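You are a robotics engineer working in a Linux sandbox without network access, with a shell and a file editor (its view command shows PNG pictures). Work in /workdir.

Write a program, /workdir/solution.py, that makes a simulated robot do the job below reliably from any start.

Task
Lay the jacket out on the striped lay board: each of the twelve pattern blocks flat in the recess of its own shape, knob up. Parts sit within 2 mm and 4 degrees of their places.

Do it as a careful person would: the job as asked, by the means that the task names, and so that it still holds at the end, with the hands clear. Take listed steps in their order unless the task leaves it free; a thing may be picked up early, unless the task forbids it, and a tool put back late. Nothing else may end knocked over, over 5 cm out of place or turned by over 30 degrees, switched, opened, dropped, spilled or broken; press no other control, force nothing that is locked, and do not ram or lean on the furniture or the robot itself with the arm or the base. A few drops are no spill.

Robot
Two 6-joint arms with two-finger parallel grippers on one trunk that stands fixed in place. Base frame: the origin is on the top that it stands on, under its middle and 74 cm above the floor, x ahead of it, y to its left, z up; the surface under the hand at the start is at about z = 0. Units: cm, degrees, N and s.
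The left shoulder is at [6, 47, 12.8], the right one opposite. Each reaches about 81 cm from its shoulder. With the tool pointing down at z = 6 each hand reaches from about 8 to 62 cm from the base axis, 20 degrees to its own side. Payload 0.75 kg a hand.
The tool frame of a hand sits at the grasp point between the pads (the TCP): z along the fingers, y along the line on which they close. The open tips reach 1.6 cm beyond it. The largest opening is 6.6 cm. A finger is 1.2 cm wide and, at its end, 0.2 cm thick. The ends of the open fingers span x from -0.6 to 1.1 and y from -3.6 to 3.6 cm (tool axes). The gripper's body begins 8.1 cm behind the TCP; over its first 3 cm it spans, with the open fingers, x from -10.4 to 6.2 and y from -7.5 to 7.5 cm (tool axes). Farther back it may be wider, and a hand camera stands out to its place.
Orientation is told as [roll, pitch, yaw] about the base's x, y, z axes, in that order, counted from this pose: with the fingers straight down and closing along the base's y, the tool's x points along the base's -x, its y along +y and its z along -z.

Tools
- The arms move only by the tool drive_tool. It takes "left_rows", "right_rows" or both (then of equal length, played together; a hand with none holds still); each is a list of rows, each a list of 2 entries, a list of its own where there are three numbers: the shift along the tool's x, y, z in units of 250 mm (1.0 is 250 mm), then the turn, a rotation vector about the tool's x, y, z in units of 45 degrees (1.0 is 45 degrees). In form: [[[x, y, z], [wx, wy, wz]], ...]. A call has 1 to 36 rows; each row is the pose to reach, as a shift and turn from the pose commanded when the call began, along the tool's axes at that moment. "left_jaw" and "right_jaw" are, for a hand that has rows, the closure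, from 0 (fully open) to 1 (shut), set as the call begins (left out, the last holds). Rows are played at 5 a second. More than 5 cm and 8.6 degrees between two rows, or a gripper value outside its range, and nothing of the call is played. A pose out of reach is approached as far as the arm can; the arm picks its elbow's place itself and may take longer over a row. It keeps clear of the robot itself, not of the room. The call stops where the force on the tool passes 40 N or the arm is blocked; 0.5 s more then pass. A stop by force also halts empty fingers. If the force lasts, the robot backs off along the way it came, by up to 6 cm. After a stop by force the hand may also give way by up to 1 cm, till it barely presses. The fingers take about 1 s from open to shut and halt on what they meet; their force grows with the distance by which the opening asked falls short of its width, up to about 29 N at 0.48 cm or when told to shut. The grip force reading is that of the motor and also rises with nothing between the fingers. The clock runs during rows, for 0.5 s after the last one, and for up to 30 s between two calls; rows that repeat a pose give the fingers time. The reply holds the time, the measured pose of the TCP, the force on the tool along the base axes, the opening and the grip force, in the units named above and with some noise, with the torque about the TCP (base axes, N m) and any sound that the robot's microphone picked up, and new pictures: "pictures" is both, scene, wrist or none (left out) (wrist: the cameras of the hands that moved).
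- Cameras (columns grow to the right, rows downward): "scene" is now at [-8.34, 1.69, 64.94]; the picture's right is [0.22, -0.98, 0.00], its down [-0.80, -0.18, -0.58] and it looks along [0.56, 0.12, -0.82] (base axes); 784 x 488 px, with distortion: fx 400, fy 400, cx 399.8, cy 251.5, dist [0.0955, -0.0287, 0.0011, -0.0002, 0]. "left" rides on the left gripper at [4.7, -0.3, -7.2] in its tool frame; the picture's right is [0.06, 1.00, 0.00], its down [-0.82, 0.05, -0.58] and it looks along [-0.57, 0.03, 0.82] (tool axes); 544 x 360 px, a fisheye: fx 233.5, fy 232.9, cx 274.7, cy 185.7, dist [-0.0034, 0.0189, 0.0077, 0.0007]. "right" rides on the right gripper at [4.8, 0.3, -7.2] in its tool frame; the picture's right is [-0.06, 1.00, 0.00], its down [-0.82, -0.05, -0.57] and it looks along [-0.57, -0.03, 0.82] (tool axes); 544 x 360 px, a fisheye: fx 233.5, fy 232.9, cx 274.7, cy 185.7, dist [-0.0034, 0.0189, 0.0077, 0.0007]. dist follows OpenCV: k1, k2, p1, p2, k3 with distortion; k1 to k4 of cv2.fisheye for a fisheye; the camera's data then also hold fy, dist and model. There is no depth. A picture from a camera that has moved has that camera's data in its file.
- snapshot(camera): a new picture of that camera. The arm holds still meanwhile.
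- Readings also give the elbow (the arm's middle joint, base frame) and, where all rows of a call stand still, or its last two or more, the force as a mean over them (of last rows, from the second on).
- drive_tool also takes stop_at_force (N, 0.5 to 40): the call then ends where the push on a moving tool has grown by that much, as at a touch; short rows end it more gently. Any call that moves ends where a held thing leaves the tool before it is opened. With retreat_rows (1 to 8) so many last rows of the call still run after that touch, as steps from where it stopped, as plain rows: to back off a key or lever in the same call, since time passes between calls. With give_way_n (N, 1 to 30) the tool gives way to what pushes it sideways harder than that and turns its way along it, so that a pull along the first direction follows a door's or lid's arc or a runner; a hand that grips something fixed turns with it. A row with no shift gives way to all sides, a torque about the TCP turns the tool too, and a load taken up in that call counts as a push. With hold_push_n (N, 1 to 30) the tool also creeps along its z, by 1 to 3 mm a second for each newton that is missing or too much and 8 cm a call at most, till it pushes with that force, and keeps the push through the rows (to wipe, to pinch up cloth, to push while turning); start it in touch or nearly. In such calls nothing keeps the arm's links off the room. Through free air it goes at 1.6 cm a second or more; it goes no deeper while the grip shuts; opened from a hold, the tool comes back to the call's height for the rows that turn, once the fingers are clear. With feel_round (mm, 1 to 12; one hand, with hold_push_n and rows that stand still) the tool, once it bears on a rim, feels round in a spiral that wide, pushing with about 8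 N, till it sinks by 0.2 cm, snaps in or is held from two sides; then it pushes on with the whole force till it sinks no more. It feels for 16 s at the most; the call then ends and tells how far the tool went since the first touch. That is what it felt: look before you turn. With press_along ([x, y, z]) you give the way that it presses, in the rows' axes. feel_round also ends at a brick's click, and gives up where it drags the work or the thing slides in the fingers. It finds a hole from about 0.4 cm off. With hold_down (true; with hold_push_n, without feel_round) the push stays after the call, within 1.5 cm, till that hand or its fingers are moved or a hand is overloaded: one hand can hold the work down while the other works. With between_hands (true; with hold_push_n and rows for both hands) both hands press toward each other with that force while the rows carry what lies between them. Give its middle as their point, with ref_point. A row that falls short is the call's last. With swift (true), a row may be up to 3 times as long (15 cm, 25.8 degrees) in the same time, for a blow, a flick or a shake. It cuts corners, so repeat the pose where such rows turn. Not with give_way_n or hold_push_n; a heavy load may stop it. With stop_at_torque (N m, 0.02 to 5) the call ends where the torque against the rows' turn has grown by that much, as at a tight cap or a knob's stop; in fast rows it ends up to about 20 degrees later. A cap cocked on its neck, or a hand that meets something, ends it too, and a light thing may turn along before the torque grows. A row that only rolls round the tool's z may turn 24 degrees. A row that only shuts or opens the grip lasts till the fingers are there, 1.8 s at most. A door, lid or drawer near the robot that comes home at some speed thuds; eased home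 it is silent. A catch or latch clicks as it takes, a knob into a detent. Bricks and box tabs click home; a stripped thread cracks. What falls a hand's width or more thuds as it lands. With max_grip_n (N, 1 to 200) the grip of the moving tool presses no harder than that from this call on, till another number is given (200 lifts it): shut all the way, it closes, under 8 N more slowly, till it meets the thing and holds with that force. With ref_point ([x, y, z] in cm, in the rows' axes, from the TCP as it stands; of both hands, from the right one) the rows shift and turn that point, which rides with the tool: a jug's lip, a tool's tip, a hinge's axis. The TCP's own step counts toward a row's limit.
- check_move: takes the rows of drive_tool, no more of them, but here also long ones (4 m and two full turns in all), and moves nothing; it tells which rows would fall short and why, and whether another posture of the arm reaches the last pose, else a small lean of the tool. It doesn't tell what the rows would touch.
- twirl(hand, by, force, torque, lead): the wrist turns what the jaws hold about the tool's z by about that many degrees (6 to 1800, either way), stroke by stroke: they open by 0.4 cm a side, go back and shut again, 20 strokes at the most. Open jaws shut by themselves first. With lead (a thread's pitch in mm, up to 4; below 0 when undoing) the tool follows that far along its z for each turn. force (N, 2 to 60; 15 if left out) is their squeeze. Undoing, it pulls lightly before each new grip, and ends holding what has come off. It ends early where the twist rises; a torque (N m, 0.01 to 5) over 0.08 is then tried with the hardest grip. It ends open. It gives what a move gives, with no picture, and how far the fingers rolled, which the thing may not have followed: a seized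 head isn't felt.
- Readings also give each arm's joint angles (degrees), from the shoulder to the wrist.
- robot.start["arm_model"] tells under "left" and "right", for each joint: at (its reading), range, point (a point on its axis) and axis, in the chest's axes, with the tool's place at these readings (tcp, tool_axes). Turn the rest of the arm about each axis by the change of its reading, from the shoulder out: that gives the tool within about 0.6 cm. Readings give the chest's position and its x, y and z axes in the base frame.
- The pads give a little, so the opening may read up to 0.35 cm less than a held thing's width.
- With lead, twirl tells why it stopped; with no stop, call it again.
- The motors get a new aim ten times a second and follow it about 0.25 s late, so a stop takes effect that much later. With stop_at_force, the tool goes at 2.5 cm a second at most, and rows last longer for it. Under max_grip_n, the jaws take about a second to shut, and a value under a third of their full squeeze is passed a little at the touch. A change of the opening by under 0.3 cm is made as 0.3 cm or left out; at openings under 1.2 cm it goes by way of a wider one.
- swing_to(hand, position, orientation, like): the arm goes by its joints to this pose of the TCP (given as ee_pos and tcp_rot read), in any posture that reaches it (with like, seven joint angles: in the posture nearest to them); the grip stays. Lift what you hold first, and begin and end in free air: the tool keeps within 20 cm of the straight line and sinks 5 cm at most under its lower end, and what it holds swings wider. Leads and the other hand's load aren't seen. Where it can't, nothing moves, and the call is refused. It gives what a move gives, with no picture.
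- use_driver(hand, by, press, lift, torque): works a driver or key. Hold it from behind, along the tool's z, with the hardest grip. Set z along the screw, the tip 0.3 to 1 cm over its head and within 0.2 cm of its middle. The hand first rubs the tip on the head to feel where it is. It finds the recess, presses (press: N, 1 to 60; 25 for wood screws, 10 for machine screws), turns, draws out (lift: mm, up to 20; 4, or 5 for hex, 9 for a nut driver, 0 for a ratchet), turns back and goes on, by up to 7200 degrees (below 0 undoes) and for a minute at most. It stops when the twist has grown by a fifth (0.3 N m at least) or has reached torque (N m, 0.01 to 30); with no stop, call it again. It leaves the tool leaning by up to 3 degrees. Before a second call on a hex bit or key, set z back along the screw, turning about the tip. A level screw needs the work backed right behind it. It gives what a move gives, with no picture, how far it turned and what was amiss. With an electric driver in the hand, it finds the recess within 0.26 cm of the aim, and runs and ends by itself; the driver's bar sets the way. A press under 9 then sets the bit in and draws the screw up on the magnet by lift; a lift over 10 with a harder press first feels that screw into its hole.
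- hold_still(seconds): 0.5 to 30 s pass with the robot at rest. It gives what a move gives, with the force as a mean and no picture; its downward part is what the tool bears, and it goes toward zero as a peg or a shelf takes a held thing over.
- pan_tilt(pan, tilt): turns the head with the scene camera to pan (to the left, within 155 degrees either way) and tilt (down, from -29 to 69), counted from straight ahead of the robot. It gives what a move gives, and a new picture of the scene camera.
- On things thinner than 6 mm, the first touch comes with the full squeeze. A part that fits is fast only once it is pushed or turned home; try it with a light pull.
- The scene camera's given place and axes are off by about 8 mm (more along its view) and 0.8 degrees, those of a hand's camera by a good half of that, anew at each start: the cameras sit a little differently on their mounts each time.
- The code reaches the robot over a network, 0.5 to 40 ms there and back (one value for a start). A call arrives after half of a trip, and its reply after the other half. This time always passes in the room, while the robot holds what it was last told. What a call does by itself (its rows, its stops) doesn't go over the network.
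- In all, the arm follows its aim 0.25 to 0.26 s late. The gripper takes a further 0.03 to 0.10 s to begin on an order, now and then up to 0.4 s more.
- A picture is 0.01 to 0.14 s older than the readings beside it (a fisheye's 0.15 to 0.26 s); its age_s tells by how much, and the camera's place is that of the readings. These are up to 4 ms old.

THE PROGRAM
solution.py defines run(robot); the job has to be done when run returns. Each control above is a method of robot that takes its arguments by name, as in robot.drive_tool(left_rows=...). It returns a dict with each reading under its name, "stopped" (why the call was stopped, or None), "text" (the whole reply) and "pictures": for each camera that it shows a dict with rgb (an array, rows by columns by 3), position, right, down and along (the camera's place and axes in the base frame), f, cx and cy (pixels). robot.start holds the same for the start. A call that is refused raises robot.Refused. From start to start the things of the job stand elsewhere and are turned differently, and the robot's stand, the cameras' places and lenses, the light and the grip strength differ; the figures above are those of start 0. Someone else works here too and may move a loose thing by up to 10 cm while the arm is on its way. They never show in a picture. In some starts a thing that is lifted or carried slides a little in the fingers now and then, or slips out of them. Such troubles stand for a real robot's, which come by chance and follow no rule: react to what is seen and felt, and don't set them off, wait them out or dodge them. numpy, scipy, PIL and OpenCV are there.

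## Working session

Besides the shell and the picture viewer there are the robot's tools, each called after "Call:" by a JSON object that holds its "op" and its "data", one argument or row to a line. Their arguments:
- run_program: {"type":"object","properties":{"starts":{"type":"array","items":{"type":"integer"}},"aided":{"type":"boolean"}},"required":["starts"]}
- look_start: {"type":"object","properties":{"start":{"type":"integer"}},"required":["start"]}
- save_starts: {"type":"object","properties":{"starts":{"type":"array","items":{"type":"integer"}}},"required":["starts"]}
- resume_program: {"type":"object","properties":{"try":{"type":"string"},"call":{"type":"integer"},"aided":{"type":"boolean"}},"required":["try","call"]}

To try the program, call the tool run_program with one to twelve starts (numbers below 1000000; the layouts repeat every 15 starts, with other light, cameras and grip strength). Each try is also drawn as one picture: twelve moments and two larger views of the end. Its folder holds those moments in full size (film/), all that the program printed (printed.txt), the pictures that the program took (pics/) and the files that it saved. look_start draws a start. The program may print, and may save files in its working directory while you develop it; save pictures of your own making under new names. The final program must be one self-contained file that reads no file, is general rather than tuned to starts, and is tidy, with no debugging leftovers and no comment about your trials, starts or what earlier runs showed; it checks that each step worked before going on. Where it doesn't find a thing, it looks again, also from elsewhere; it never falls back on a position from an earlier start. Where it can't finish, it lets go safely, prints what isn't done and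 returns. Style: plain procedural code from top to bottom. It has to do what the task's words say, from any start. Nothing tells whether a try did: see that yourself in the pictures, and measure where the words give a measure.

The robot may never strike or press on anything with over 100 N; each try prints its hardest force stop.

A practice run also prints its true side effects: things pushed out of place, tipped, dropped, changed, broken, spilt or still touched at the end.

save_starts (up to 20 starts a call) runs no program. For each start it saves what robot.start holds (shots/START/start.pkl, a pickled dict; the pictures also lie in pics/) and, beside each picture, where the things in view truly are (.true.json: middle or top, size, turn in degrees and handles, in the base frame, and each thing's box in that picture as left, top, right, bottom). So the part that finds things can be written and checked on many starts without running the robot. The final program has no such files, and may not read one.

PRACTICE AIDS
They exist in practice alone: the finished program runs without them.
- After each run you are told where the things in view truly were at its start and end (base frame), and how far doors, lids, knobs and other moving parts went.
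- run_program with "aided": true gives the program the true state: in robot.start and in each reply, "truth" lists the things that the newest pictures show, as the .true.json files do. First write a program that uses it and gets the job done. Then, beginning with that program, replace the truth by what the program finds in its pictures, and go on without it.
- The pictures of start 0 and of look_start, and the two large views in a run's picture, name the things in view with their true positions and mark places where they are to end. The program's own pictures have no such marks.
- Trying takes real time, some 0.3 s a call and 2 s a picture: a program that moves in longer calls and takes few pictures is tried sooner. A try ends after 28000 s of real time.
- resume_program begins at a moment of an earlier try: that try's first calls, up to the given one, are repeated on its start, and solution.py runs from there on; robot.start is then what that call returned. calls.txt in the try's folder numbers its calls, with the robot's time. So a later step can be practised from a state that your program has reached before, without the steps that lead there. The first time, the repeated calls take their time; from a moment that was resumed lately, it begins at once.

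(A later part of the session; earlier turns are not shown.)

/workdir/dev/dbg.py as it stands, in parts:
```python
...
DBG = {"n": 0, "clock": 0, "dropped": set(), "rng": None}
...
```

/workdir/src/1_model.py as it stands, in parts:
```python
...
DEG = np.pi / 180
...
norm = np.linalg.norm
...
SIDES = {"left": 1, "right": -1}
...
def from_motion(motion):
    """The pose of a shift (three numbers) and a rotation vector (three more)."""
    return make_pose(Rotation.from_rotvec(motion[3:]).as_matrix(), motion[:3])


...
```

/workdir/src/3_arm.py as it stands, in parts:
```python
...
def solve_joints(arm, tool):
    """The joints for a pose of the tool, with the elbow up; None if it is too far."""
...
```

```bash
cd /workdir && cat src/6_work.py
```

```text
# ---------------------------------------------------------------- taking a block

def refit_block(view, kind, pose, spread, enough=0.85):
    """Fits a block close to where it should be or, if too little agrees with that, freely."""
    close = fit_block(view, kind, pose, spread)
    dbg("   fit", kind["name"], close["count"], "%.2f" % close["share"], show6(inv(pose) @ close["pose"]))  # DBG
    if close["share"] > enough:
        return close
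    free = fit_askew(view, kind, pose, WIDE_REACHES)
    dbg("      free", free["count"], "%.2f" % free["share"], show6(inv(pose) @ free["pose"]))  # DBG
    return free if free["share"] > max(0.55, close["share"] + 0.12) else close


def refit_loose(job, view, block):
    """Fits a loose block. One on the board or at its edge may well lie askew."""
    if meets_board(job, block["kind"], block["pose"], 0.5):
        return refit_block(view, block["kind"], block["pose"], ASKEW_SPREAD)
    return refit_block(view, block["kind"], block["pose"], LYING_SPREAD, enough=0.65)


def identify(job, view, block):
    """Corrects kind and pose of a block from a close view. Tells whether it was found."""
    kinds = distinct([seat["kind"] for seat in job["seats"] if seat["block"] is None
                      and seat["kind"]["paint"] == block["kind"]["paint"]])
    middle = block["pose"][:2, 3]
    fits = []
    for found in loose_candidates(job, view, kinds, middle - 20, (40, 40), 0.2):
        same = found["kind"]["name"] == block["kind"]["name"]
        taken = any(overlap(found, other) for other in job["loose"] if other is not block)
        if found["rank"] > 0.2 and (norm(found["pose"][:2, 3] - middle) < 4 or same and not taken):
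            fit = refit_loose(job, view, found)
            fits.append(dict(fit, kind=found["kind"], rank=found["rank"] + fit["share"]))
            dbg("    candidate", found["kind"]["name"], "%.2f" % found["rank"])  # DBG
            if len(fits) == 4 or fit["share"] > 0.95:
                break
    best = max(fits, key=lambda fit: fit["rank"], default=None)
    if best is None or best["share"] < 0.55:
        return False
    if best["kind"]["name"] != block["kind"]["name"]:
        namesakes = [other for other in job["loose"]
                     if other["kind"]["name"] == best["kind"]["name"]]
        if len(namesakes) == len(open_seats(job, best["kind"])):
            min(namesakes, key=lambda other: other["rank"])["kind"] = block["kind"]
    block.update(kind=best["kind"], pose=best["pose"], rank=best["rank"])
    return True


def still_there(before, after, distance):
    change = to_motion(inv(before) @ after)
    return norm(change[:3]) < distance and norm(change[3:]) < 8 * distance * DEG


def holds_knob(arm):
    return abs(arm["opening"] - 2 * KNOB_RADIUS + 0.1) < 0.35


def look_at(job, arm, block, grip):
    """Measures the block from above. Tells whether the planned grip still suits it."""
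    name, planned = block["kind"]["name"], block["pose"]
    block["looks"] = block.get("looks", 0) + 1
    if block["looks"] > MOST_LOOKS:
        raise RuntimeError(f"the {name} shows in another pose at every look")
    travel(job, arm, reach_for(arm, backed_off(planned @ grip, LOOK_DISTANCE)), FULL_OPENING)
    if not identify(job, hand_view(arm), block):
        job["bare"].append(planned[:2, 3])
        raise RuntimeError(f"the {name} isn't where it was seen")
    dbg("  look", block["kind"]["name"], show(block["pose"]), "moved", show6(inv(planned) @ block["pose"]))  # DBG
    return (block["kind"]["name"] == name and still_there(planned, block["pose"], 2.5)
            and all(joints_for(arm, tool) is not None
                    for tool in taking_poses(block["pose"] @ grip)))


def take(job, arm, block, grip):
    """Takes the block by its knob and lifts it. False if it has moved meanwhile."""
    kind = block["kind"]
    near = NEAR_DISTANCE + 2 * ramp(tilt_of(grip), 30 * DEG, 55 * DEG)
    move_tool(arm, backed_off(block["pose"] @ grip, near), 0.25, opening=APPROACH_OPENING)
    fit = refit_loose(job, hand_view(arm), block)
    if fit["share"] < 0.5 or not still_there(block["pose"], fit["pose"], 0.7):
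        rise(arm, LOOK_DISTANCE - near)
        return False
    block["pose"] = fit["pose"]
    move_tool(arm, block["pose"] @ grip, 0.12, speed=0.8)
    dbg("  at grip", show6(inv(block["pose"] @ grip) @ true_tool(arm)))  # DBG

    set_jaws(arm, 0)
    if not holds_knob(arm):
        raise RuntimeError(f"the fingers missed the knob of the {kind['name']}")
    held = inv(true_tool(arm)) @ block["pose"]
    held[1, 3] = 0
    arm["held"] = {"kind": kind, "pose": held, "from": block["pose"]}
    unlist(job, block)
    rise(arm, CARRY_Z - placed(block["pose"], kind["edge"][0])[:, 2].min())
    dbg("  lifted", arm["opening"], arm["reply"][arm["name"] + "_grasp_force"])  # DBG
    return True


def unlist(job, block):
    job["loose"] = [other for other in job["loose"] if other is not block]


def check_hold(arm):
    if not holds_knob(arm):
        name, arm["held"] = arm["held"]["kind"]["name"], None
        raise RuntimeError(f"the {name} slipped out of the fingers")


def held_pose(arm):
    return true_tool(arm) @ arm["held"]["pose"]


def move_held(arm, pose, within=None, speed=1.0):
    move_tool(arm, pose @ inv(arm["held"]["pose"]), within, speed)


def carry(job, arm, goal):
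    """Carries the held block to high above the goal."""
    check_hold(arm)
    above = raised(goal, CARRY_Z - goal[2, 3])
    travel(job, arm, reach_for(arm, above @ inv(arm["held"]["pose"])))


def let_go(arm):
    """Takes the load off the fingers, opens them and rises straight."""
    drive(arm, [arm["joints"] + lead(arm, arm["joints"], np.zeros(6))] * 2)
    set_jaws(arm, RELEASE_OPENING)
    arm["held"] = None
    rise(arm, 2.2, speed=0.7)
    rise(arm, 2.3, opening=FULL_OPENING)


def lay_down(job, arm, goal):
    """Lays the held block on the table."""
    carry(job, arm, goal)
    kind = arm["held"]["kind"]
    move_held(arm, raised(goal, 0.8), 0.2)
    bear_down(arm, goal, 0.25)
    job["loose"].append({"kind": kind, "pose": levelled(held_pose(arm), PLATE), "rank": 2})
    let_go(arm)


def put_aside(job, arm):
    """Lays the held block on the handiest free place of the table."""
    block = {"kind": arm["held"]["kind"], "pose": held_pose(arm)}
    grip, empty = inv(arm["held"]["pose"]), dict(arm, held=None)
    for goal in free_places(job, arm, block):
        if posture_cost(job, empty, laying_poses(goal, grip), None) < np.inf:
            return lay_down(job, arm, goal)
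    return lay_down(job, arm, arm["held"]["from"])


# ---------------------------------------------------------------- seating a block

def against_board(job, view, board):
    """A copy of the view in which only what lies before the board or a green block is clear."""
    inside = np.zeros_like(view["clear"])
    rim = edge_points(BOARD_HALF * [(-1, -1), (1, -1), (1, 1), (-1, 1)], 1)[0]
    cv2.fillPoly(inside, [np.round(pixels_of(view, board, rim)).astype(np.int32)], 1)
    return without_seated(dict(job, board=board), dict(view, clear=view["clear"] * inside), "tan")


def measure_held(job, view, board, tool, held):
    """Fits the held block. Between the pads its knob can only slide, tip over and spin."""
    kind, pose = held["kind"], tool @ held["pose"]
    if kind["paint"] == "tan":
        view = against_board(job, view, board)
    closing = held["pose"][1, :3]
    pads = level_pose(0, 0, GRIP_HEIGHT, np.arctan2(-closing[0], closing[1]))
    motions = np.array([to_motion(pads @ from_motion(1e-4 * unit) @ inv(pads)) / 1e-4
                        for unit in np.eye(6)]).T
    close = fit_block(view, kind, pose, motions * HELD_SPREAD, lifted=True)
    dbg("   fit", kind["name"], close["count"], "%.2f" % close["share"], show6(inv(pose) @ close["pose"]))  # DBG
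    if close["share"] > 0.92:
        return close
    starts = [pose @ pads @ from_motion(np.array([0, 0, 0, 0, tip, spin]) * DEG) @ inv(pads)
              for tip in (0, -11, 11, -22, 22) for spin in (0, -10, 10)]
    free = best_of(fit_block(view, kind, start, motions * SLIPPED_SPREAD, WIDE_REACHES, lifted=True)
                   for start in starts)
    dbg("      free", free["count"], "%.2f" % free["share"], show6(inv(pose) @ free["pose"]))  # DBG
    return free if free["share"] > close["share"] + 0.07 else close


def sight_seat(job, arm, board):
    """Measures the held block and the board in one picture.

    Gives the board's pose, and whether the block showed well enough to be measured.
    """
    view, held, tool = hand_view(arm), arm["held"], true_tool(arm)
    check_hold(arm)
    fit = measure_held(job, view, board, tool, held)
    measured = fit["share"] > 0.68 and fit["count"] >= 20
    if measured:
        held["pose"] = inv(tool) @ fit["pose"]
    view = without_block(view, held["kind"], tool @ held["pose"])
    fit = fit_board(view, board, job["seats"], (12, 8, 5, 4, 3, 2, 2), BOARD_SPREAD)
    dbg("   board", fit["count"], "%.2f" % fit["share"], show6(inv(board) @ fit["pose"]))  # DBG
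    if fit["share"] < 0.4 or fit["count"] < 40:
        raise RuntimeError("the board isn't where it was seen")
    return fit["pose"], measured


def bear_down(arm, pose, depth):
    """Aims the held block so far below a pose that it will come to bear on what is there."""
    glide(arm, reach_for(arm, raised(pose, -depth) @ inv(arm["held"]["pose"])), 0.35, free=False)


def stir(arm, pose, radius, turn):
    """Lets the wrist move the bearing block along a widening spiral about the pose."""
    joints = reach_for(arm, raised(pose, -BEARING) @ inv(arm["held"]["pose"]))
    back = inv(tool_pose(arm, joints) @ arm["held"]["pose"])
    slopes = np.array([to_motion(back @ tool_pose(arm, joints + 1e-4 * unit) @ arm["held"]["pose"])
                       for unit in np.eye(6)[3:]]).T[[0, 1, 5]] / 1e-4
    phase = np.arange(1, 31) * 2 * np.pi / 7
    size = np.linspace(0.3, 1, len(phase))
    shifts = size * [radius * np.cos(phase), radius * np.sin(phase), turn * np.sin(0.61 * phase)]
    wrist = np.vstack([np.zeros(3), np.linalg.solve(slopes, shifts).T])
    aims = []
    for before, after in zip(wrist, wrist[1:]):
        step = joints + np.r_[0, 0, 0, after]
        step += lead(arm, step, np.r_[0, 0, 0, np.sign(after - before)])
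        aims.append(np.r_[arm["aim"][:3], step[3:]])
    drive(arm, aims + [np.r_[arm["aim"][:3], (joints + lead(arm, joints, np.zeros(6)))[3:]]])


def ease_in(arm, goal):
    """Lowers the lined-up block, stirs it if it comes to bear on the rim, and presses it home."""
    on_top = raised(goal, RECESS_DEPTH)
    move_held(arm, raised(on_top, 0.2), 0.06, speed=0.35)
    dbg("  low miss", show6(inv(goal) @ held_pose(arm)))  # DBG
    bear_down(arm, on_top, BEARING)
    dbg("  bearing", show6(inv(goal) @ held_pose(arm)), force(arm))  # DBG
    for radius, turn in ((0.2, 0.4), (0.35, 1.0), (None, None)):
        if height_over(arm, on_top) < -0.2:
            bear_down(arm, goal, BEARING)
            dbg("  pressed", show6(inv(goal) @ held_pose(arm)), force(arm))  # DBG
            if height_over(arm, goal) < 0.15:
                return True
        if radius:
            stir(arm, on_top, radius, turn * DEG)
            dbg("  stirred", show6(inv(goal) @ held_pose(arm)), force(arm))  # DBG
    return False


def height_over(arm, pose):
    return (inv(pose) @ held_pose(arm))[2, 3]


def seat_block(job, arm, seat_pose):
    """Lines the held block up over its recess and eases it in. Tells whether it went in."""
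    DBG_DROP(job, arm, job["board"] @ seat_pose)  # DBG
    carry(job, arm, job["board"] @ seat_pose)
    board, _ = sight_seat(job, arm, job["board"])
    for _ in range(4):
        for _ in range(3):
            move_held(arm, raised(board @ seat_pose, RECESS_DEPTH + HOVER), 0.08)
            board, measured = sight_seat(job, arm, board)
            miss = to_motion(inv(board @ seat_pose) @ held_pose(arm))
            dbg("  hover miss", measured, show6(inv(board @ seat_pose) @ held_pose(arm)))  # DBG
            if measured and norm(miss[:2]) < 0.2 and norm(miss[3:]) < 1.5 * DEG:
                break
        if not measured:
            return False
        if ease_in(arm, board @ seat_pose):
            let_go(arm)
            return True
    return False


def lies_in(kind, miss):
    """Whether a block that is so far off its seated pose lies flat in the recess."""
    corners = placed(from_motion(miss), at_height(kind["outline"], 0))
    return norm(miss[:2]) < 0.25 and corners[:, 2].max() < 0.25


def confirm_seated(job, arm, seat, seat_pose):
    """Measures a released block against the board. Books it as seated only if it lies flat."""
    view, kind = hand_view(arm), seat["kind"]
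    seat["block"] = None
    board = fit_board(without_block(view, kind, job["board"] @ seat_pose), job["board"],
                      job["seats"], (12, 8, 5, 4, 3, 2, 2), BOARD_SPREAD)["pose"]
    fit = refit_block(view, kind, board @ seat_pose, [0.1, 0.1, 0.2, 1.5 * DEG, 1.5 * DEG, 1 * DEG])
    miss = to_motion(inv(board @ seat_pose) @ fit["pose"])
    dbg("  confirm", show6(from_motion(miss)))  # DBG
    if fit["share"] < 0.5 or not lies_in(kind, miss):
        return False
    flat = fit_block(view, kind, board @ seat_pose, SEATED_SPREAD, ())
    play = 0.7 * RECESS_PLAY * np.array([1, 1, 0, 0, 0, 1 / kind["radius"]])
    offset = np.clip(to_motion(inv(board @ seat_pose) @ flat["pose"]), -play, play)
    seat.update(block=seat_pose @ from_motion(offset), pose=seat_pose)
    return True
```

```bash
cd /workdir && cat src/4_setup.py
```

```text
# ---------------------------------------------------------------- finding the board and blocks

def head_view(job, pan, tilt):
    picture = job["robot"].pan_tilt(pan=pan, tilt=tilt)["pictures"]["scene"]
    axes = Rotation.from_matrix(np.transpose([picture[key] for key in ("right", "down", "along")]))
    camera = make_pose(axes.as_matrix(), picture["position"]) @ job["head_error"]
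    dbg("view scene", exact(camera), "%.3f %.3f %.3f" % tuple(job["balance"]))  # DBG
    return make_view(picture, camera, job["balance"])


def levelled(pose, z):
    return level_pose(*pose[:2, 3], z, yaw_of(pose))


def correct_head(job, view, seen):
    """Corrects the head camera's pose so that the board, seen there, lies where it is known to."""
    camera = job["board"] @ inv(seen) @ view["camera"]
    job["head_error"] = job["head_error"] @ inv(view["camera"]) @ camera
    job["balance"] = white_balance(view, seen, job["seats"])


def find_board(job):
    """Finds the board with the head camera. Gives the view and the board's pose in it."""
    for pan, tilt in HEAD_POSES:
        view = head_view(job, pan, tilt)
        guess = seek_board(view, job["seats"], (-35, -70), (130, 140), np.arange(0, 360, 3) * DEG)
        fit = fit_board(view, guess, job["seats"], (5, 4, 3, 2, 2), [2, 2, 2, 0.03, 0.03, 0.06])
        if fit["share"] > 0.5 and fit["count"] > 300:
            job["board"] = levelled(fit["pose"], BOARD_TOP)
            return view, fit["pose"]
    raise LookupError("the lay board is nowhere to be seen")


def missing_kinds(job):
    """The kinds of block that are neither seated nor known to lie somewhere."""
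    kinds = [seat["kind"] for seat in job["seats"] if seat["block"] is None]
    for block in job["loose"]:
        kinds.remove(next(kind for kind in kinds if kind["name"] == block["kind"]["name"]))
    return kinds


def distinct(kinds):
    return list({kind["name"]: kind for kind in kinds}.values())


def meets_board(job, kind, pose, margin=0.0):
    """Whether a block in that pose reaches over the board, or to within the margin of it."""
    return beside_board(job, placed(pose, kind["edge"][0])).min() < margin


def without_seated(job, view, paint):
    """A copy of the view in which the seated blocks of that paint are masked."""
    for seat in job["seats"]:
        if seat["block"] is not None and seat["kind"]["paint"] == paint:
            view = without_block(view, seat["kind"], job["board"] @ seat["block"])
    return view


def loose_candidates(job, view, kinds, corner, size, cell):
    """Blocks in the view that lie on the table, or on or against the board, but not in a recess."""
    found = []
    for paint in sorted({kind["paint"] for kind in kinds}):
        alike = [kind for kind in kinds if kind["paint"] == paint]
        masked = without_seated(job, view, paint)
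        on_table = seek_blocks(masked, alike, corner, size, PLATE, cell)
        found += [judge(masked, kind, pose, score, False) for score, kind, pose in on_table
                  if not meets_board(job, kind, pose, -0.5)]
        on_board = [(score, kind, pose) for z in (BOARD_TOP + PLATE, BOARD_TOP + PLATE + 1.3)
                    for score, kind, pose
                    in seek_blocks(masked, alike, job["board"][:2, 3] - 36, (72, 72), z, cell)
                    if meets_board(job, kind, pose)]
        on_board.sort(key=lambda candidate: -candidate[0])
        found += [judge(masked, kind, pose, score, True) for score, kind, pose in on_board[:12]]
    return sorted(found, key=lambda block: -block["rank"])


def list_blocks(job, view, corner, size, least):
    """Adds the missing blocks that the view shows, with at least that rank, to the loose ones.

    Where a close look has found nothing before, only a very clear block is believed.
    """
    for block in loose_candidates(job, view, distinct(missing_kinds(job)), corner, size, 0.25):
        place = block["pose"][:2, 3]
        wanted = block["kind"]["name"] in [kind["name"] for kind in missing_kinds(job)]
        near = min(norm(place - shoulder_of(arm)[:2]) for arm in job["arms"]) < 82
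        doubtful = any(norm(place - bare) < 3 for bare in job["bare"])
        if (wanted and near and block["rank"] > (0.75 if doubtful else least)
                and not any(overlap(block, other) for other in job["loose"])):
            job["loose"].append(block)
            dbg("found", block["kind"]["name"], "%.2f" % block["rank"], show(block["pose"]))  # DBG


def survey(job, view=None):
    """Lists the loose blocks anew, turning the head as long as some are missing."""
    job["loose"] = []
    views = [view] if view else []
    for least in (0.62, 0.42):
        for index, (pan, tilt) in enumerate(HEAD_POSES):
            if missing_kinds(job):
                if index == len(views):
                    views.append(head_view(job, pan, tilt))
                list_blocks(job, views[index], (-35, -70), (120, 140), least)


def search_by_hand(job):
    """Sweeps the table with the hand cameras for blocks that the head doesn't see."""
    for arm in job["arms"]:
        for radius, waist in SEARCH_POSES:
            joints = hanging_joints(arm, -arm["side"] * waist * DEG, radius, 20, 0)
            if missing_kinds(job) and clearance(job, arm, joints) > 3:
                work_with(job, arm)
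                travel(job, arm, joints, FULL_OPENING)
                list_blocks(job, hand_view(arm), true_tool(arm)[:2, 3] - 30, (60, 60), 0.42)


# ---------------------------------------------------------------- calibration

def measure_mount(arm):
    """Finds how the hand camera truly sits, from the open fingers in its picture."""
    view = dict(hand_view(arm), camera=arm["mount"])
    view["clear"] = np.ones_like(view["clear"])
    fit = fit_fingers(view, arm["opening"])
    dbg("mount", arm["name"], fit["count"], "%.2f" % fit["share"], show6(fit["pose"]))  # DBG
    if fit["share"] < 0.5:
        return False
    arm["finger_fit"] = dict(fit, pose=inv(arm["mount"]) @ fit["pose"])
    arm["mount"] = inv(arm["finger_fit"]["pose"])
    return True


def weighted_miss(fit, expected, least):
    """How far a fitted pose is from the expected one, in units of the doubt about it."""
    doubt = inv(fit["information"] + 1e-3 * np.eye(6)) + np.diag(np.square(least))
    return np.linalg.solve(np.linalg.cholesky(doubt), to_motion(inv(fit["pose"]) @ expected))


def calibration_misses(values, arms, board):
    """Values: a shift and turn of the board, then for each arm its errors and its mount's."""
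    misses = [values[:3] / [1.5, 1.5, 1 * DEG]]
    board = board @ level_pose(values[0], values[1], 0, values[2])
    for arm, own in zip(arms, values[3:].reshape(len(arms), 15)):
        mount = from_motion(own[9:]) @ arm["nominal_mount"]
        misses.append(own / ([2 * DEG] * 6 + [0.7 * DEG] * 3 + [0.5] * 3 + [0.5 * DEG] * 3))
        if "finger_fit" in arm:
            misses.append(weighted_miss(arm["finger_fit"], inv(mount), [0.02] * 3 + [0.2 * DEG] * 3))
        for joints, fit in arm["sights"]:
            camera = tool_pose(arm, joints + reading_error(own[:9], joints)) @ mount
            misses.append(weighted_miss(fit, inv(camera) @ board, [0.04] * 3 + [0.1 * DEG] * 3))
    return np.concatenate(misses)


def solve_calibration(job, board):
    """Fits the arms' errors, their cameras' mounts and the board's place to all sights of it."""
    result = least_squares(calibration_misses, np.zeros(3 + 15 * len(job["arms"])), loss="soft_l1",
                           f_scale=3, x_scale="jac", args=(job["arms"], board))
    job["board"] = board @ level_pose(*result.x[:2], 0, result.x[2])
    for arm, own in zip(job["arms"], result.x[3:].reshape(-1, 15)):
        arm.update(errors=own[:9], mount=from_motion(own[9:]) @ arm["nominal_mount"])
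    dbg("calibration cost %.1f" % result.cost, show(job["board"]), *[a["errors"] / DEG for a in job["arms"]])  # DBG


def sight_board(job, view):
    """Finds the board in a hand camera's view, within some cm and degrees of its known place."""
    board = job["board"]
    guess = seek_board(view, job["seats"], board[:2, 3] - 28, (56, 56),
                       yaw_of(board) + np.arange(-10, 11, 2) * DEG)
    fits = [fit_board(view, start, job["seats"], (16, 12, 9, 7, 5, 4, 3, 2, 2),
                      [2, 2, 1.5] + [4 * DEG] * 3) for start in (guess, board)]
    return max(fits, key=lambda fit: fit["count"])


def calibrate(job, arm, board):
    """Looks at the board from several postures and fits the arm's errors to what is seen."""
    toward = job["board"][:2, 3] - shoulder_of(arm)[:2]
    waist, middle = np.arctan2(toward[1], toward[0]), min(norm(toward), 50)
    good = 0
    for turn, out, height, spin, roll, pitch in CALIBRATION_POSES:
        joints = hanging_joints(arm, waist + turn * DEG, middle + out, height, spin * DEG)
        joints += np.array([0, 0, 0, roll, pitch, 0]) * DEG
        if clearance(job, arm, joints) < 3:
            continue
        travel(job, arm, joints)
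        view = hand_view(arm)
        fit = sight_board(job, view)
        dbg("sight", arm["name"], fit["count"], "%.2f" % fit["share"], show6(inv(job["board"]) @ fit["pose"]))  # DBG
        if fit["share"] < 0.6 or fit["count"] < 200:
            continue
        arm["balance"] = white_balance(view, fit["pose"], job["seats"])
        arm["sights"].append((arm["joints"], dict(fit, pose=inv(view["camera"]) @ fit["pose"])))
        solve_calibration(job, board)
        good += 1
        if good == 4:
            break
    return good >= 2


def set_up(job):
    """Finds the board, calibrates both arms and the head camera by it, and finds the blocks."""
    for arm in job["arms"]:
        swing(arm, PARKED)
    view, seen = find_board(job)
    board = job["board"]
    for arm in job["arms"]:
        work_with(job, arm)
        for waist in (0, 25, 50):
            travel(job, arm, PARKED - [arm["side"] * waist * DEG, 0, 0, 0, 0, 0])
            if measure_mount(arm):
                break
        if not calibrate(job, arm, board):
            raise LookupError(f"the {arm['name']} hand's camera doesn't find the board")
    park(job, job["working"])
    correct_head(job, view, seen)
    survey(job)
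    corners = at_height(BOARD_HALF * [(-1, -1), (1, -1), (1, 1), (-1, 1)], 0)
    standing = ([block["pose"][:3, 3] for block in job["loose"]] + list(placed(job["board"], corners))
                + [shoulder_of(arm) for arm in job["arms"]])
    job["table"] = cv2.convexHull(np.float32([point[:2] for point in standing]))
```

```bash
cd /workdir && cat dev/f.sh; ls; ls tries 2>/dev/null | tail -20; dev/f.sh 015_start105 232 325 | cut -c1-200 | head -120
```

```text
#!/bin/bash
awk -v a=$2 -v b=$3 '{n=substr($1,2)+0; if ($1 !~ /^\[/) n=last; last=n; if (n>=a && n<=b) print}' /workdir/runs/$1/printed.txt | grep -v "view \|head sees\|found \|^LOG${4:+\\|$4}" | cut -c1-${W:-150}
dev
pics
runs
shots
solution.py
src
src_bak_008
src_bak_012
src_bak_013
start0
v
[235 479s]    fit tan belt 100 1.00 <0.6 0.2 -0.7 mm -0.48 0.48 0.11>
[235 479s]   confirm <0.6 0.2 -0.7 mm -0.48 0.48 0.11>
[235 479s] PLAN tan undersleeve left tilt 20 heading -20 seat (64.85 23.84 0.76 yaw -14.7 tilt 0.0) -> (32.00 -2.32 2.40 yaw -93.1 tilt 0.0)
[237 486s]    fit tan undersleeve 160 1.00 <0.1 -0.1 -0.5 mm -0.11 0.41 -0.11>
[237 486s]     candidate tan undersleeve 0.91
[237 486s]   look tan undersleeve (64.98 24.00 0.56 yaw -14.2 tilt 0.4) moved <0.8 1.9 -2.0 mm -0.11 0.43 0.52>
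[239 489s]    fit tan undersleeve 129 0.98 <-0.1 -0.6 -0.5 mm 0.09 0.01 -0.11>
[243 495s]   at grip <3.6 -0.6 2.8 mm 0.12 0.63 0.08>
Taking stock, as the fingers missed the knob of the tan undersleeve.
[249 507s] check board 1454 0.98 <-0.1 0.5 -0.1 mm -0.22 0.01 -0.07>
[254 519s] PLAN green sleeve right tilt 28 heading 50 seat (64.93 -17.77 0.74 yaw 0.6 tilt 0.0) -> (36.67 -3.44 2.40 yaw -93.1 tilt 0.0)
[256 527s]    fit green sleeve 187 1.00 <-0.1 0.0 -0.0 mm -0.38 -0.36 -0.20>
[256 527s]     candidate green sleeve 0.95
[256 527s]   look green sleeve (65.18 -17.77 0.91 yaw 0.3 tilt 0.6) moved <2.5 -0.0 1.7 mm -0.41 -0.42 -0.25>
[258 529s]    fit green sleeve 164 1.00 <-0.1 -0.3 0.2 mm 0.02 0.01 0.02>
[262 534s]   at grip <-0.1 2.6 1.6 mm -0.13 -0.06 0.12>
[264 539s]   lifted 1.12 32.5
[266 545s]    fit green sleeve 130 1.00 <0.4 0.2 0.2 mm 0.18 -0.14 2.73>
[266 545s]    board 203 0.86 <-0.5 0.1 -0.2 mm 0.03 -0.08 0.04>
[271 551s]    fit green sleeve 130 1.00 <0.0 0.1 0.1 mm 0.33 -0.23 -0.08>
[271 551s]    board 127 0.62 <0.1 -0.0 0.1 mm -0.04 0.03 0.05>
[271 551s]   hover miss True <0.0 -0.0 12.2 mm 0.44 -0.27 -0.28>
[275 556s]   low miss <1.4 -0.7 6.3 mm -0.12 -0.25 -0.01>
[276 558s]   bearing <1.1 -0.2 4.0 mm -0.12 -0.32 -0.07> ('F', [-2.5, -7.6, 1.0])
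[277 559s]   pressed <-0.3 0.8 0.3 mm 0.14 0.12 -0.25> ('F', [0.3, -0.1, 2.1])
[282 566s]    fit green sleeve 164 0.99 <-0.4 0.5 -0.2 mm -0.78 -0.19 -0.12>
[282 566s]   confirm <-0.4 0.5 -0.2 mm -0.78 -0.19 -0.12>
[282 566s] PLAN tan backpart right tilt 24 heading 150 seat (43.62 -31.34 0.76 yaw 90.6 tilt 0.0) -> (30.35 12.25 2.40 yaw -93.1 tilt 0.0)
[284 571s]    fit tan backpart 212 1.00 <0.2 0.0 0.0 mm -0.34 0.22 0.10>
[284 571s]     candidate tan backpart 0.92
[284 571s]   look tan backpart (43.67 -31.34 0.80 yaw 90.5 tilt 0.5) moved <-0.1 -0.5 0.4 mm -0.36 0.27 -0.08>
[286 574s]    fit tan backpart 163 1.00 <-0.2 0.3 0.5 mm -0.16 -0.12 -0.03>
[287 576s]   at grip <0.5 0.4 -0.3 mm 0.04 -0.03 -0.16>
[289 580s]   lifted 1.12 33.0
[292 591s]    fit tan backpart 112 1.00 <0.0 0.3 0.2 mm 0.05 -0.22 0.00>
[292 591s]    board 298 0.91 <-0.5 -0.2 -0.0 mm 0.14 -0.30 -0.12>
[297 597s]    fit tan backpart 117 0.97 <0.0 -0.2 0.2 mm 0.13 0.13 0.12>
[297 597s]    board 255 0.92 <-0.0 0.4 0.2 mm -0.06 -0.02 0.02>
[297 597s]   hover miss True <-0.3 -0.7 11.5 mm 0.15 0.18 0.10>
[301 602s]   low miss <1.7 -0.2 5.6 mm -0.09 -0.29 -0.01>
[302 604s]   bearing <-0.3 0.4 5.3 mm 0.07 0.20 0.07> ('F', [-0.3, -0.4, 1.1])
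[303 610s]   stirred <-0.0 0.1 2.5 mm 0.09 -0.07 -0.36> ('F', [-0.6, -3.4, -0.1])
[304 612s]   pressed <-0.1 0.6 2.0 mm 0.01 -0.01 -0.25> ('F', [-1.7, -3.4, 6.0])
[305 618s]   stirred <0.9 0.6 -0.7 mm 0.24 -0.21 -0.41> ('F', [-1.0, -0.9, 3.9])
[306 620s]   pressed <-0.1 0.6 -0.7 mm 0.26 0.06 -0.16> ('F', [-0.2, 1.6, 7.6])
[311 627s]    fit tan backpart 188 1.00 <-0.7 -0.2 -0.6 mm -0.36 0.22 -0.19>
[311 627s]   confirm <-0.7 -0.2 -0.6 mm -0.36 0.22 -0.19>
[311 627s] PLAN tan pocket left tilt 44 heading 0 shift (69.25 16.30 0.76 yaw -2.8 tilt 0.0) -> (44.00 -12.00 0.75 yaw -79.1 tilt 0.0)
[314 642s] !! heard: thud
[315 642s]    fit tan pocket 78 0.97 <0.4 0.0 -0.3 mm -0.02 -0.08 -0.03>
[315 642s]     candidate tan pocket 0.87
[315 642s]   look tan pocket (69.51 16.37 0.59 yaw -4.1 tilt 0.1) moved <2.5 0.9 -1.7 mm -0.02 -0.08 -1.35>
[317 645s]    fit tan pocket 71 0.88 <0.1 0.2 -0.2 mm 0.19 -0.15 -0.13>
[320 649s]   at grip <0.0 -0.2 0.6 mm -0.02 -0.06 0.16>
[322 653s]   lifted 1.08 33.3
```

```bash
cd /workdir && ls runs/015_start105 runs/015_start105/film; ls runs/015_start105/pics | awk '{n=substr($1,1,3)+0; if (n>=236 && n<=322) print}' | grep png; sed -n 238,250p runs/015_start105/calls.txt | cut -c1-250; grep -n "^LOG" runs/015_start105/printed.txt | sed -n 238,250p | cut -c1-400; cat dev/mont.py
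```

```text
runs/015_start105:
calls.txt
film
film.png
pics
printed.txt
solution.py

runs/015_start105/film:
00_0s.png
01_42s.png
02_83s.png
03_136s.png
04_208s.png
05_288s.png
06_365s.png
07_507s.png
08_547s.png
09_681s.png
10_775s.png
11_855s.png
239_right.png
244_left.png
246_left.png
255_left.png
260_left.png
271_left.png
274_left.png
276_left.png
286_scene.png
287_scene.png
288_scene.png
289_scene.png
290_scene.png
291_scene.png
293_right.png
295_right.png
303_right.png
309_right.png
320_right.png
322_right.png
238 488.7 s drive_tool
239 489.4 s drive_tool
240 491.3 s drive_tool
241 492.4 s drive_tool
242 493.5 s drive_tool
243 494.6 s drive_tool
244 496.3 s drive_tool
245 497.8 s drive_tool
246 500.4 s drive_tool
247 501.1 s swing_to
248 506.2 s drive_tool
249 507.2 s pan_tilt
250 509.2 s pan_tilt
import sys,cv2,numpy as np
def mont(ims,cols,out,scale=1):
    ims=[cv2.resize(i,None,fx=scale,fy=scale,interpolation=cv2.INTER_AREA if scale<1 else cv2.INTER_CUBIC) for i in ims]
    H=max(i.shape[0] for i in ims);W=max(i.shape[1] for i in ims)
    ims=[cv2.copyMakeBorder(i,0,H-i.shape[0],0,W-i.shape[1],cv2.BORDER_CONSTANT) for i in ims]
    while len(ims)%cols: ims.append(ims[0]*0)
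    cv2.imwrite(out,np.vstack([np.hstack(ims[k:k+cols]) for k in range(0,len(ims),cols)]))
if __name__=='__main__':
    mont([cv2.imread(f) for f in sys.argv[4:]],int(sys.argv[2]),sys.argv[1],float(sys.argv[3]))
```

```bash
cd /workdir && ls runs/015_start105/pics | grep png | awk '{n=substr($1,1,3)+0; if (n>=322 && n<=400) print}' | tr '\n' ' '; P=runs/015_start105/pics; python3 dev/mont.py v/a.png 2 0.9 $P/274_left.png $P/276_left.png $P/286_scene.png $P/288_scene.png; grep -n "LOG" runs/015_start105/printed.txt | head -3 | cut -c1-300
```

```text
322_right.png 324_right.png 331_right.png 336_right.png 351_right.png 355_left.png 358_left.png 374_right.png 377_right.png 386_right.png 390_right.png 420:LOG ----------------------------------------------------------------------------------------------------------------------------------------------------------------------------------------------------------------------------------------------------------------------------------------------------
```

View /workdir/v/a.png

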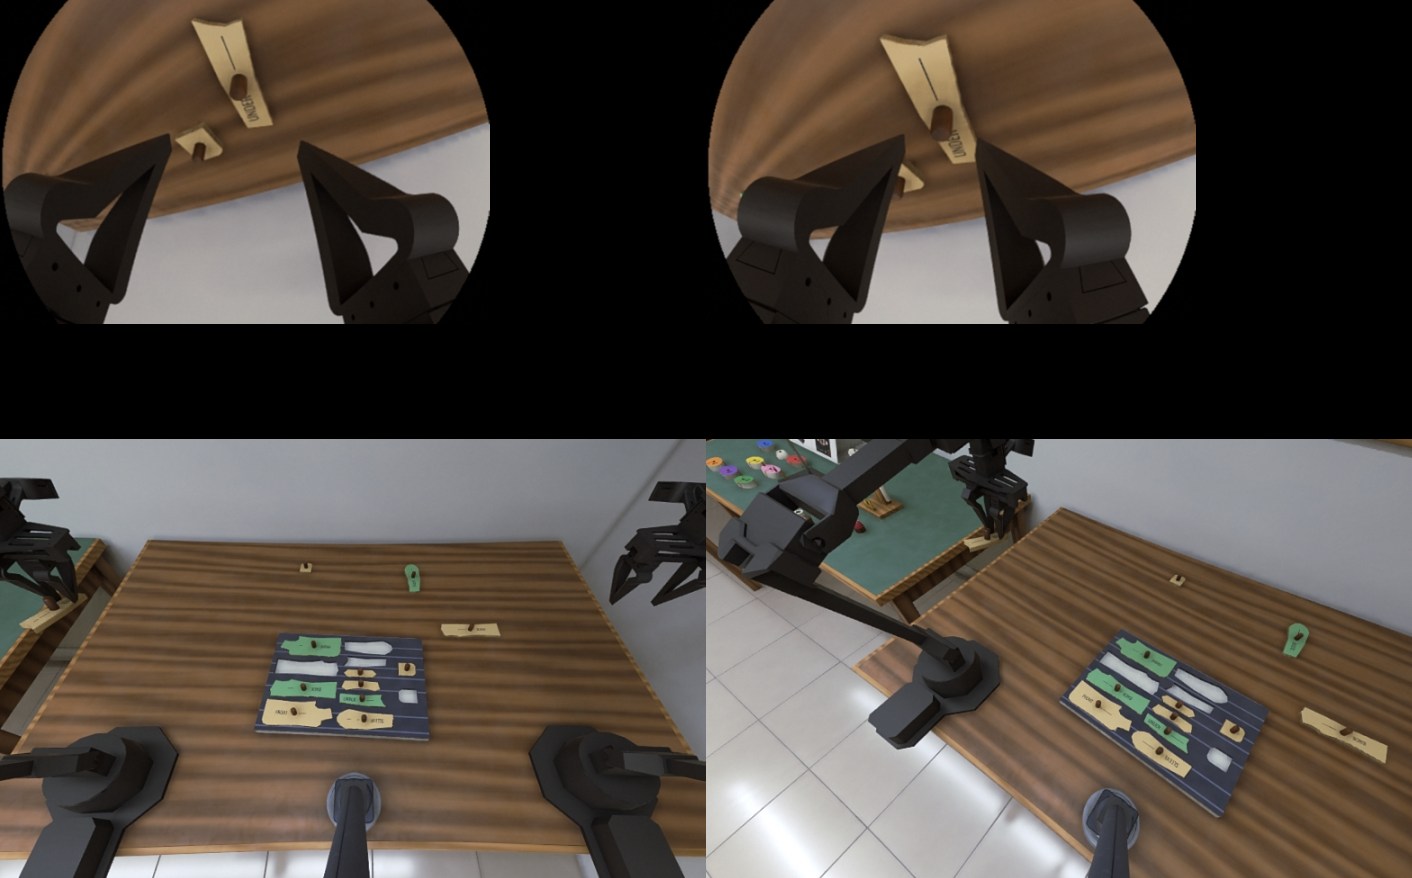

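```bash
cd /workdir && cat dev/build.py; ls dev; sed -n 1,80p dev/dbg*.py 2>/dev/null
```

```text
import sys,glob,re
src=''.join(open(f).read() for f in sorted(glob.glob('/workdir/src/[0-9]*.py')))
if sys.argv[1]=='final':
    src=''.join(l for l in src.splitlines(True) if not l.rstrip().endswith('# DBG'))
else:
    src+=open('/workdir/dev/dbg.py').read()+'DROPS = %s\n'%(sys.argv[4] if len(sys.argv)>4 else 0)+'STOP_TRIES, STOP_SEATED = %s, %s\n'%(sys.argv[2] if len(sys.argv)>2 else 99,sys.argv[3] if len(sys.argv)>3 else 99)
compile(src,'solution.py','exec'); open('/workdir/solution.py','w').write(src); print(len(src.splitlines()),'lines')
base.py
bm.pkl
bmodel.py
build.py
cal.py
dbg.py
ed.py
f.sh
fkfit.py
fm.pkl
fmodel.py
fric.py
km.pkl
kmodel.py
knob.py
lib.py
mont.py
pm.pkl
pmodel.py
polys0.pkl
replay.py
sum.py
t1.py
t2.py
t20.py
t21.py
t22.py
t23.py
t3.py
t30.py
t31.py
t32.py
t33.py
t34.py
t35.py
t36.py
t4.py
t40.py
t41.py
t42.py
t5.py
t6.py
t7.py
tplan.py
vis.py


# ---------------------------------------------------------------- debugging aids
np.set_printoptions(precision=2, suppress=True, linewidth=220)
DROP_MARGIN = 4
DBG = {"n": 0, "clock": 0, "dropped": set(), "rng": None}
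def dbg(*a): print("[%d %.0fs]" % (DBG["n"], DBG["clock"]), *a, flush=True)
def show(T): return "(%.2f %.2f %.2f yaw %.1f tilt %.1f)" % (*T[:3, 3], yaw_of(T) / DEG, tilt_of(T) / DEG)
def show6(T):
    m = to_motion(T); return "<%.1f %.1f %.1f mm %.2f %.2f %.2f>" % (*(10 * m[:3]), *(m[3:] / DEG))
def exact(T): return " ".join("%.5f" % v for v in to_motion(T))
def force(arm): return "F", arm["reply"].get(arm["name"] + "_mean force", arm["reply"][arm["name"] + "_ft_force"])
def DBG_STOP(job): return sum(map(len, job["failed"].values())) >= STOP_TRIES or sum(s["block"] is not None for s in job["seats"]) >= STOP_SEATED
def DBG_DROP(job, arm, goal):
    """Test of the recovery: lets a block fall over the board."""
    name = arm["held"]["kind"]["name"]
    if DBG["rng"] is None: DBG["rng"] = np.random.default_rng(int(abs(job["board"][0, 3]) * 1e4))
    rng = DBG["rng"]
    if not DROPS or name in DBG["dropped"] or sum(s["block"] is not None for s in job["seats"]) < 12 - DROPS: return
    DBG["dropped"].add(name)
    for _ in range(30):
        pose = level_pose(*rng.uniform(-8, 8, 2), CARRY_Z - goal[2, 3]) @ goal @ level_pose(0, 0, 0, rng.uniform(-0.7, 0.7))
        joints = joints_for(arm, pose @ inv(arm["held"]["pose"]))
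        if joints is not None and beside_board(job, pose[:3, 3]) < DROP_MARGIN: break
    travel(job, arm, joints); set_jaws(arm, 3.0); dbg("DROPPED", name, show(pose)); raise RuntimeError("test drop")
class Recorder:
    def __init__(self, robot):
        self.robot, self.start, self.Refused = robot, robot.start, robot.Refused
    def __getattr__(self, name):
        def call(**kw):
            reply = getattr(self.robot, name)(**kw)
            DBG["n"] += 1; DBG["clock"] = reply.get("clock", DBG["clock"])
            if reply["stopped"] or "short" in reply["text"]: dbg("!!", reply["stopped"], [l for l in reply["text"].split("\n") if "short" in l])
            for l in reply["text"].split("\n"):
                if "sound" in l or "heard" in l: dbg("!!", l)
            return reply
        return call
_run = run
def run(robot):
    _run(robot)
    print("LOG " + "-" * 2600)
```

```bash
cd /workdir && P=runs/015_start105/pics; python3 - <<'E'
import cv2
P='runs/015_start105/pics/'
a=cv2.imread(P+'286_scene.png')[130:250,0:130]
b=cv2.imread(P+'288_scene.png')[30:150,250:380]
c=cv2.imread(P+'289_scene.png')
import numpy as np
cv2.imwrite('v/a.png',np.hstack([cv2.resize(x,None,fx=5,fy=5,interpolation=cv2.INTER_CUBIC) for x in (a,b)]))
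E
tail -c 600 runs/015_start105/printed.txt
```

```text
-----------------------------------------------------------------------------------------------------------------------------------------------------------------------------------------------------------------------------------------------------------------------------------------------------------------------------------------------------------------------------------------------------------------------------------------------------------------------------------------------------------------------------------------------------------------------------------------------------------------------
```

View /workdir/v/a.png

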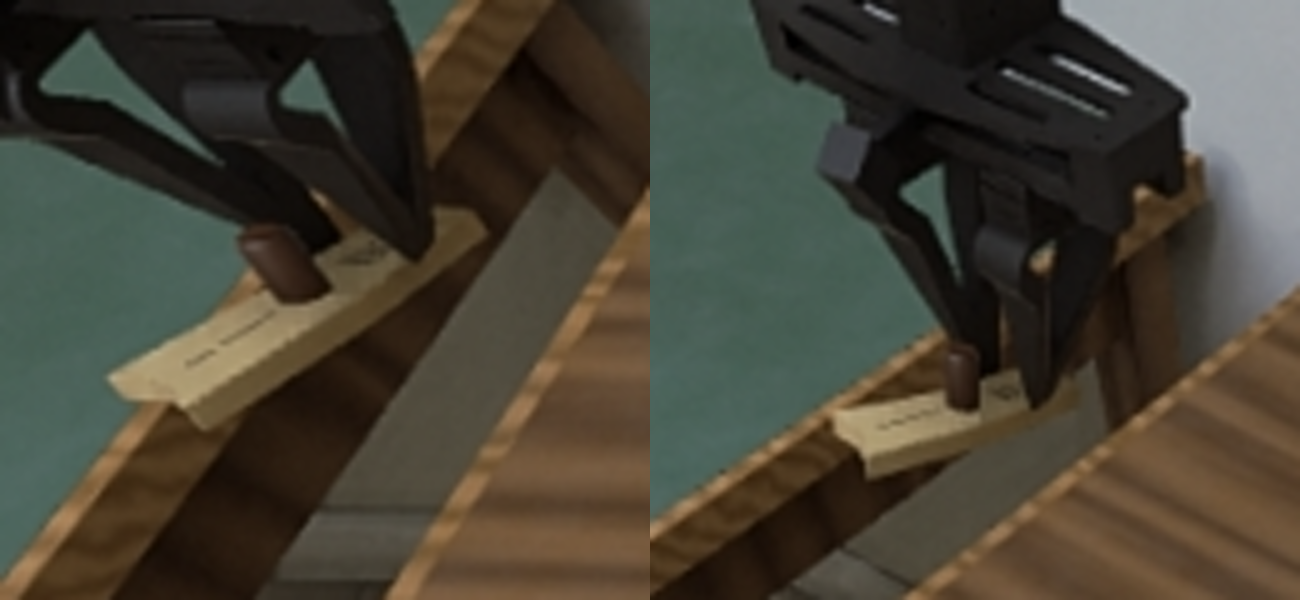

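```bash
cd /workdir && cat > dev/t50.py <<'E'
import sys,glob,re,numpy as np
src=''.join(open(f).read() for f in sorted(glob.glob('/workdir/src/[0-9]*.py')))
src=''.join(l for l in src.splitlines(True) if not l.rstrip().endswith('# DBG'))
exec(src)
G=[];S=[]
for d in sorted(sum([glob.glob('/workdir/runs/%s_*'%r) for r in sys.argv[1:]],[])):
    J=None;cur=None
    for l in open(d+'/printed.txt'):
        w=l.split()
        if len(w)>15 and w[2]=='view' and w[3] in SIDES:
            tool=from_motion(np.array(w[10:16],float)); J=solve_joints({'side':SIDES[w[3]]},tool)
            J=J/DEG if J is not None else np.zeros(6)
        elif 'PLAN' in l:
            plan=l.strip(); cur=None
        elif 'at grip' in l:
            m=np.array(re.findall(r'-?\d+\.\d+',l.split('<')[1]),float); G.append((J[2],J[1],*m[:3],d[-12:],plan[:70]))
        elif 'low miss' in l:
            if cur is None: cur={'J':J,'n':0,'st':0,'d':d[-12:],'plan':plan[:70],'hi':0}; S.append(cur)
            cur['n']+=1
        elif 'stirred' in l: cur['st']+=1
g=np.array([x[:5] for x in G])
print('grips',len(g))
for lo,hi in ((0,25),(25,30),(30,35),(35,40),(40,45),(45,50),(50,60),(60,80),(80,110),(110,170)):
    k=(g[:,0]>=lo)&(g[:,0]<hi)
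    if k.any():
        e=np.linalg.norm(g[k,2:5],axis=1)
        print(lo,hi,k.sum(),'err med %.1f p90 %.1f max %.1f'%(np.median(e),np.percentile(e,90),e.max()),'z: min %.1f max %.1f'%(g[k,4].min(),g[k,4].max()))
print('seatings',len(S))
for lo,hi in ((0,25),(25,30),(30,35),(35,40),(40,45),(45,50),(50,60),(60,80),(80,110),(110,170)):
    k=[s for s in S if lo<=s['J'][2]<hi]
    if k: print(lo,hi,len(k),'tries',np.bincount([s['n'] for s in k]),'stirs mean %.2f'%np.mean([s['st'] for s in k]))
for s in S:
    if s['n']>1: print(s['d'],s['plan'],s['n'],s['st'],np.round(s['J']))
for x in G:
    if abs(x[4])>2.2 or np.linalg.norm(x[2:5])>4: print(np.round(x[:5],1),x[5:])
E
python3 dev/t50.py 011 012 013 014 015
```

```text
Traceback (most recent call last):
  File "/workdir/dev/t50.py", line 16, in <module>
    m=np.array(re.findall(r'-?\d+\.\d+',l.split('<')[1]),float); G.append((J[2],J[1],*m[:3],d[-12:],plan[:70]))
                                                                           ~^^^
TypeError: 'NoneType' object is not subscriptable
```

```bash
cd /workdir && python3 dev/t50.py 013 014 015 2>&1 | cut -c1-170
```

```text
grips 333
0 25 2 err med 2.0 p90 2.2 max 2.2 z: min -1.5 max 1.1
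25 30 8 err med 1.1 p90 3.4 max 6.3 z: min -4.3 max 1.9
30 35 24 err med 1.0 p90 3.0 max 4.2 z: min -1.9 max 2.9
35 40 47 err med 1.0 p90 3.0 max 8.5 z: min -6.1 max 2.8
40 45 25 err med 0.9 p90 1.9 max 2.5 z: min -1.5 max 1.1
45 50 9 err med 0.9 p90 1.1 max 1.3 z: min -0.5 max 0.7
50 60 29 err med 0.8 p90 1.4 max 3.2 z: min -2.5 max 2.6
60 80 52 err med 0.9 p90 1.2 max 3.0 z: min -1.0 max 1.5
80 110 63 err med 0.8 p90 1.1 max 1.6 z: min -1.0 max 1.1
110 170 74 err med 0.8 p90 1.1 max 10.3 z: min -9.2 max 1.0
seatings 250
0 25 4 tries [0 4] stirs mean 1.00
25 30 8 tries [0 8] stirs mean 0.38
30 35 19 tries [ 0 17  2] stirs mean 0.79
35 40 27 tries [ 0 26  0  0  1] stirs mean 0.63
40 45 13 tries [ 0 13] stirs mean 0.31
45 50 6 tries [0 6] stirs mean 0.33
50 60 33 tries [ 0 33] stirs mean 0.15
60 80 67 tries [ 0 67] stirs mean 0.24
80 110 66 tries [ 0 63  2  1] stirs mean 0.35
110 170 7 tries [0 6 0 0 1] stirs mean 1.29
/013_start19 [324 680s] PLAN green backpart right tilt 0 heading -90 seat (29.15 -9 3 4 [48. 29. 89.  0. 62. 48.]
/014_start17 [102 236s] PLAN green sleeve right tilt 4 heading 90 seat (34.71 -30.2 2 4 [ 62.  60.  35.   2.  82. -27.]
015_start108 [55 143s] PLAN green backpart left tilt 0 heading -80 seat (39.74 48.9 4 8 [-45.  13. 112.   0.  55. 125.]
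015_start108 [117 285s] PLAN tan collar left tilt 0 heading 100 seat (58.35 29.86 0 2 2 [-55.  33.  84.  -0.  64. -65.]
015_start109 [138 294s] PLAN tan sleeve left tilt 12 heading -110 seat (34.06 30.89 4 8 [-57.  60.  35.   7.  76. -38.]
015_start110 [95 207s] PLAN tan collar right tilt 0 heading -100 seat (55.57 -19.47 2 3 [  55.   31.   85.    1.   63. -120.]
015_start110 [357 743s] PLAN tan backpart right tilt 0 heading -120 seat (36.53 -37 2 2 [ 61.  61.  33.   1.  86. -94.]
[34.2 61.  -1.  -2.3  2.9] ('/014_start20', '[98 213s] PLAN tan collar right tilt 0 heading -100 seat (55.53 -19.50')
[52.3 48.7  0.1  1.8  2.6] ('/014_start20', '[194 413s] PLAN green backpart left tilt 0 heading 90 seat (30.38 0.44')
[35.6 60.3  2.7  1.1  2.6] ('/014_start22', '[280 591s] PLAN tan collar right tilt 12 heading 80 seat (56.69 -15.06')
[37.5 60.4  3.6 -0.6  2.8] ('015_start105', '[235 479s] PLAN tan undersleeve left tilt 20 heading -20 seat (64.85 2')
[55.7 49.3 -1.3 -0.5 -2.5] ('015_start105', '[329 668s] PLAN tan pocket right tilt 0 heading 90 seat (44.04 -12.04 ')
[31.2 67.5 -3.8  0.1 -1.9] ('015_start107', '[294 584s] PLAN tan pocket right tilt 44 heading -90 shift (70.60 -13.')
[136.9 -10.3  -3.7  -2.7  -9.2] ('015_start108', '[183 412s] PLAN green forepart left tilt 12 heading 140 seat (21.88 48')
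[37.  59.7 -4.9 -3.2 -6.1] ('015_start109', '[216 456s] PLAN tan belt right tilt 12 heading -140 seat (59.65 -20.62')
[25.3 69.7 -4.5  0.7 -4.3] ('015_start110', '[397 822s] PLAN tan pocket left tilt 40 heading -150 shift (60.20 5.47')
```

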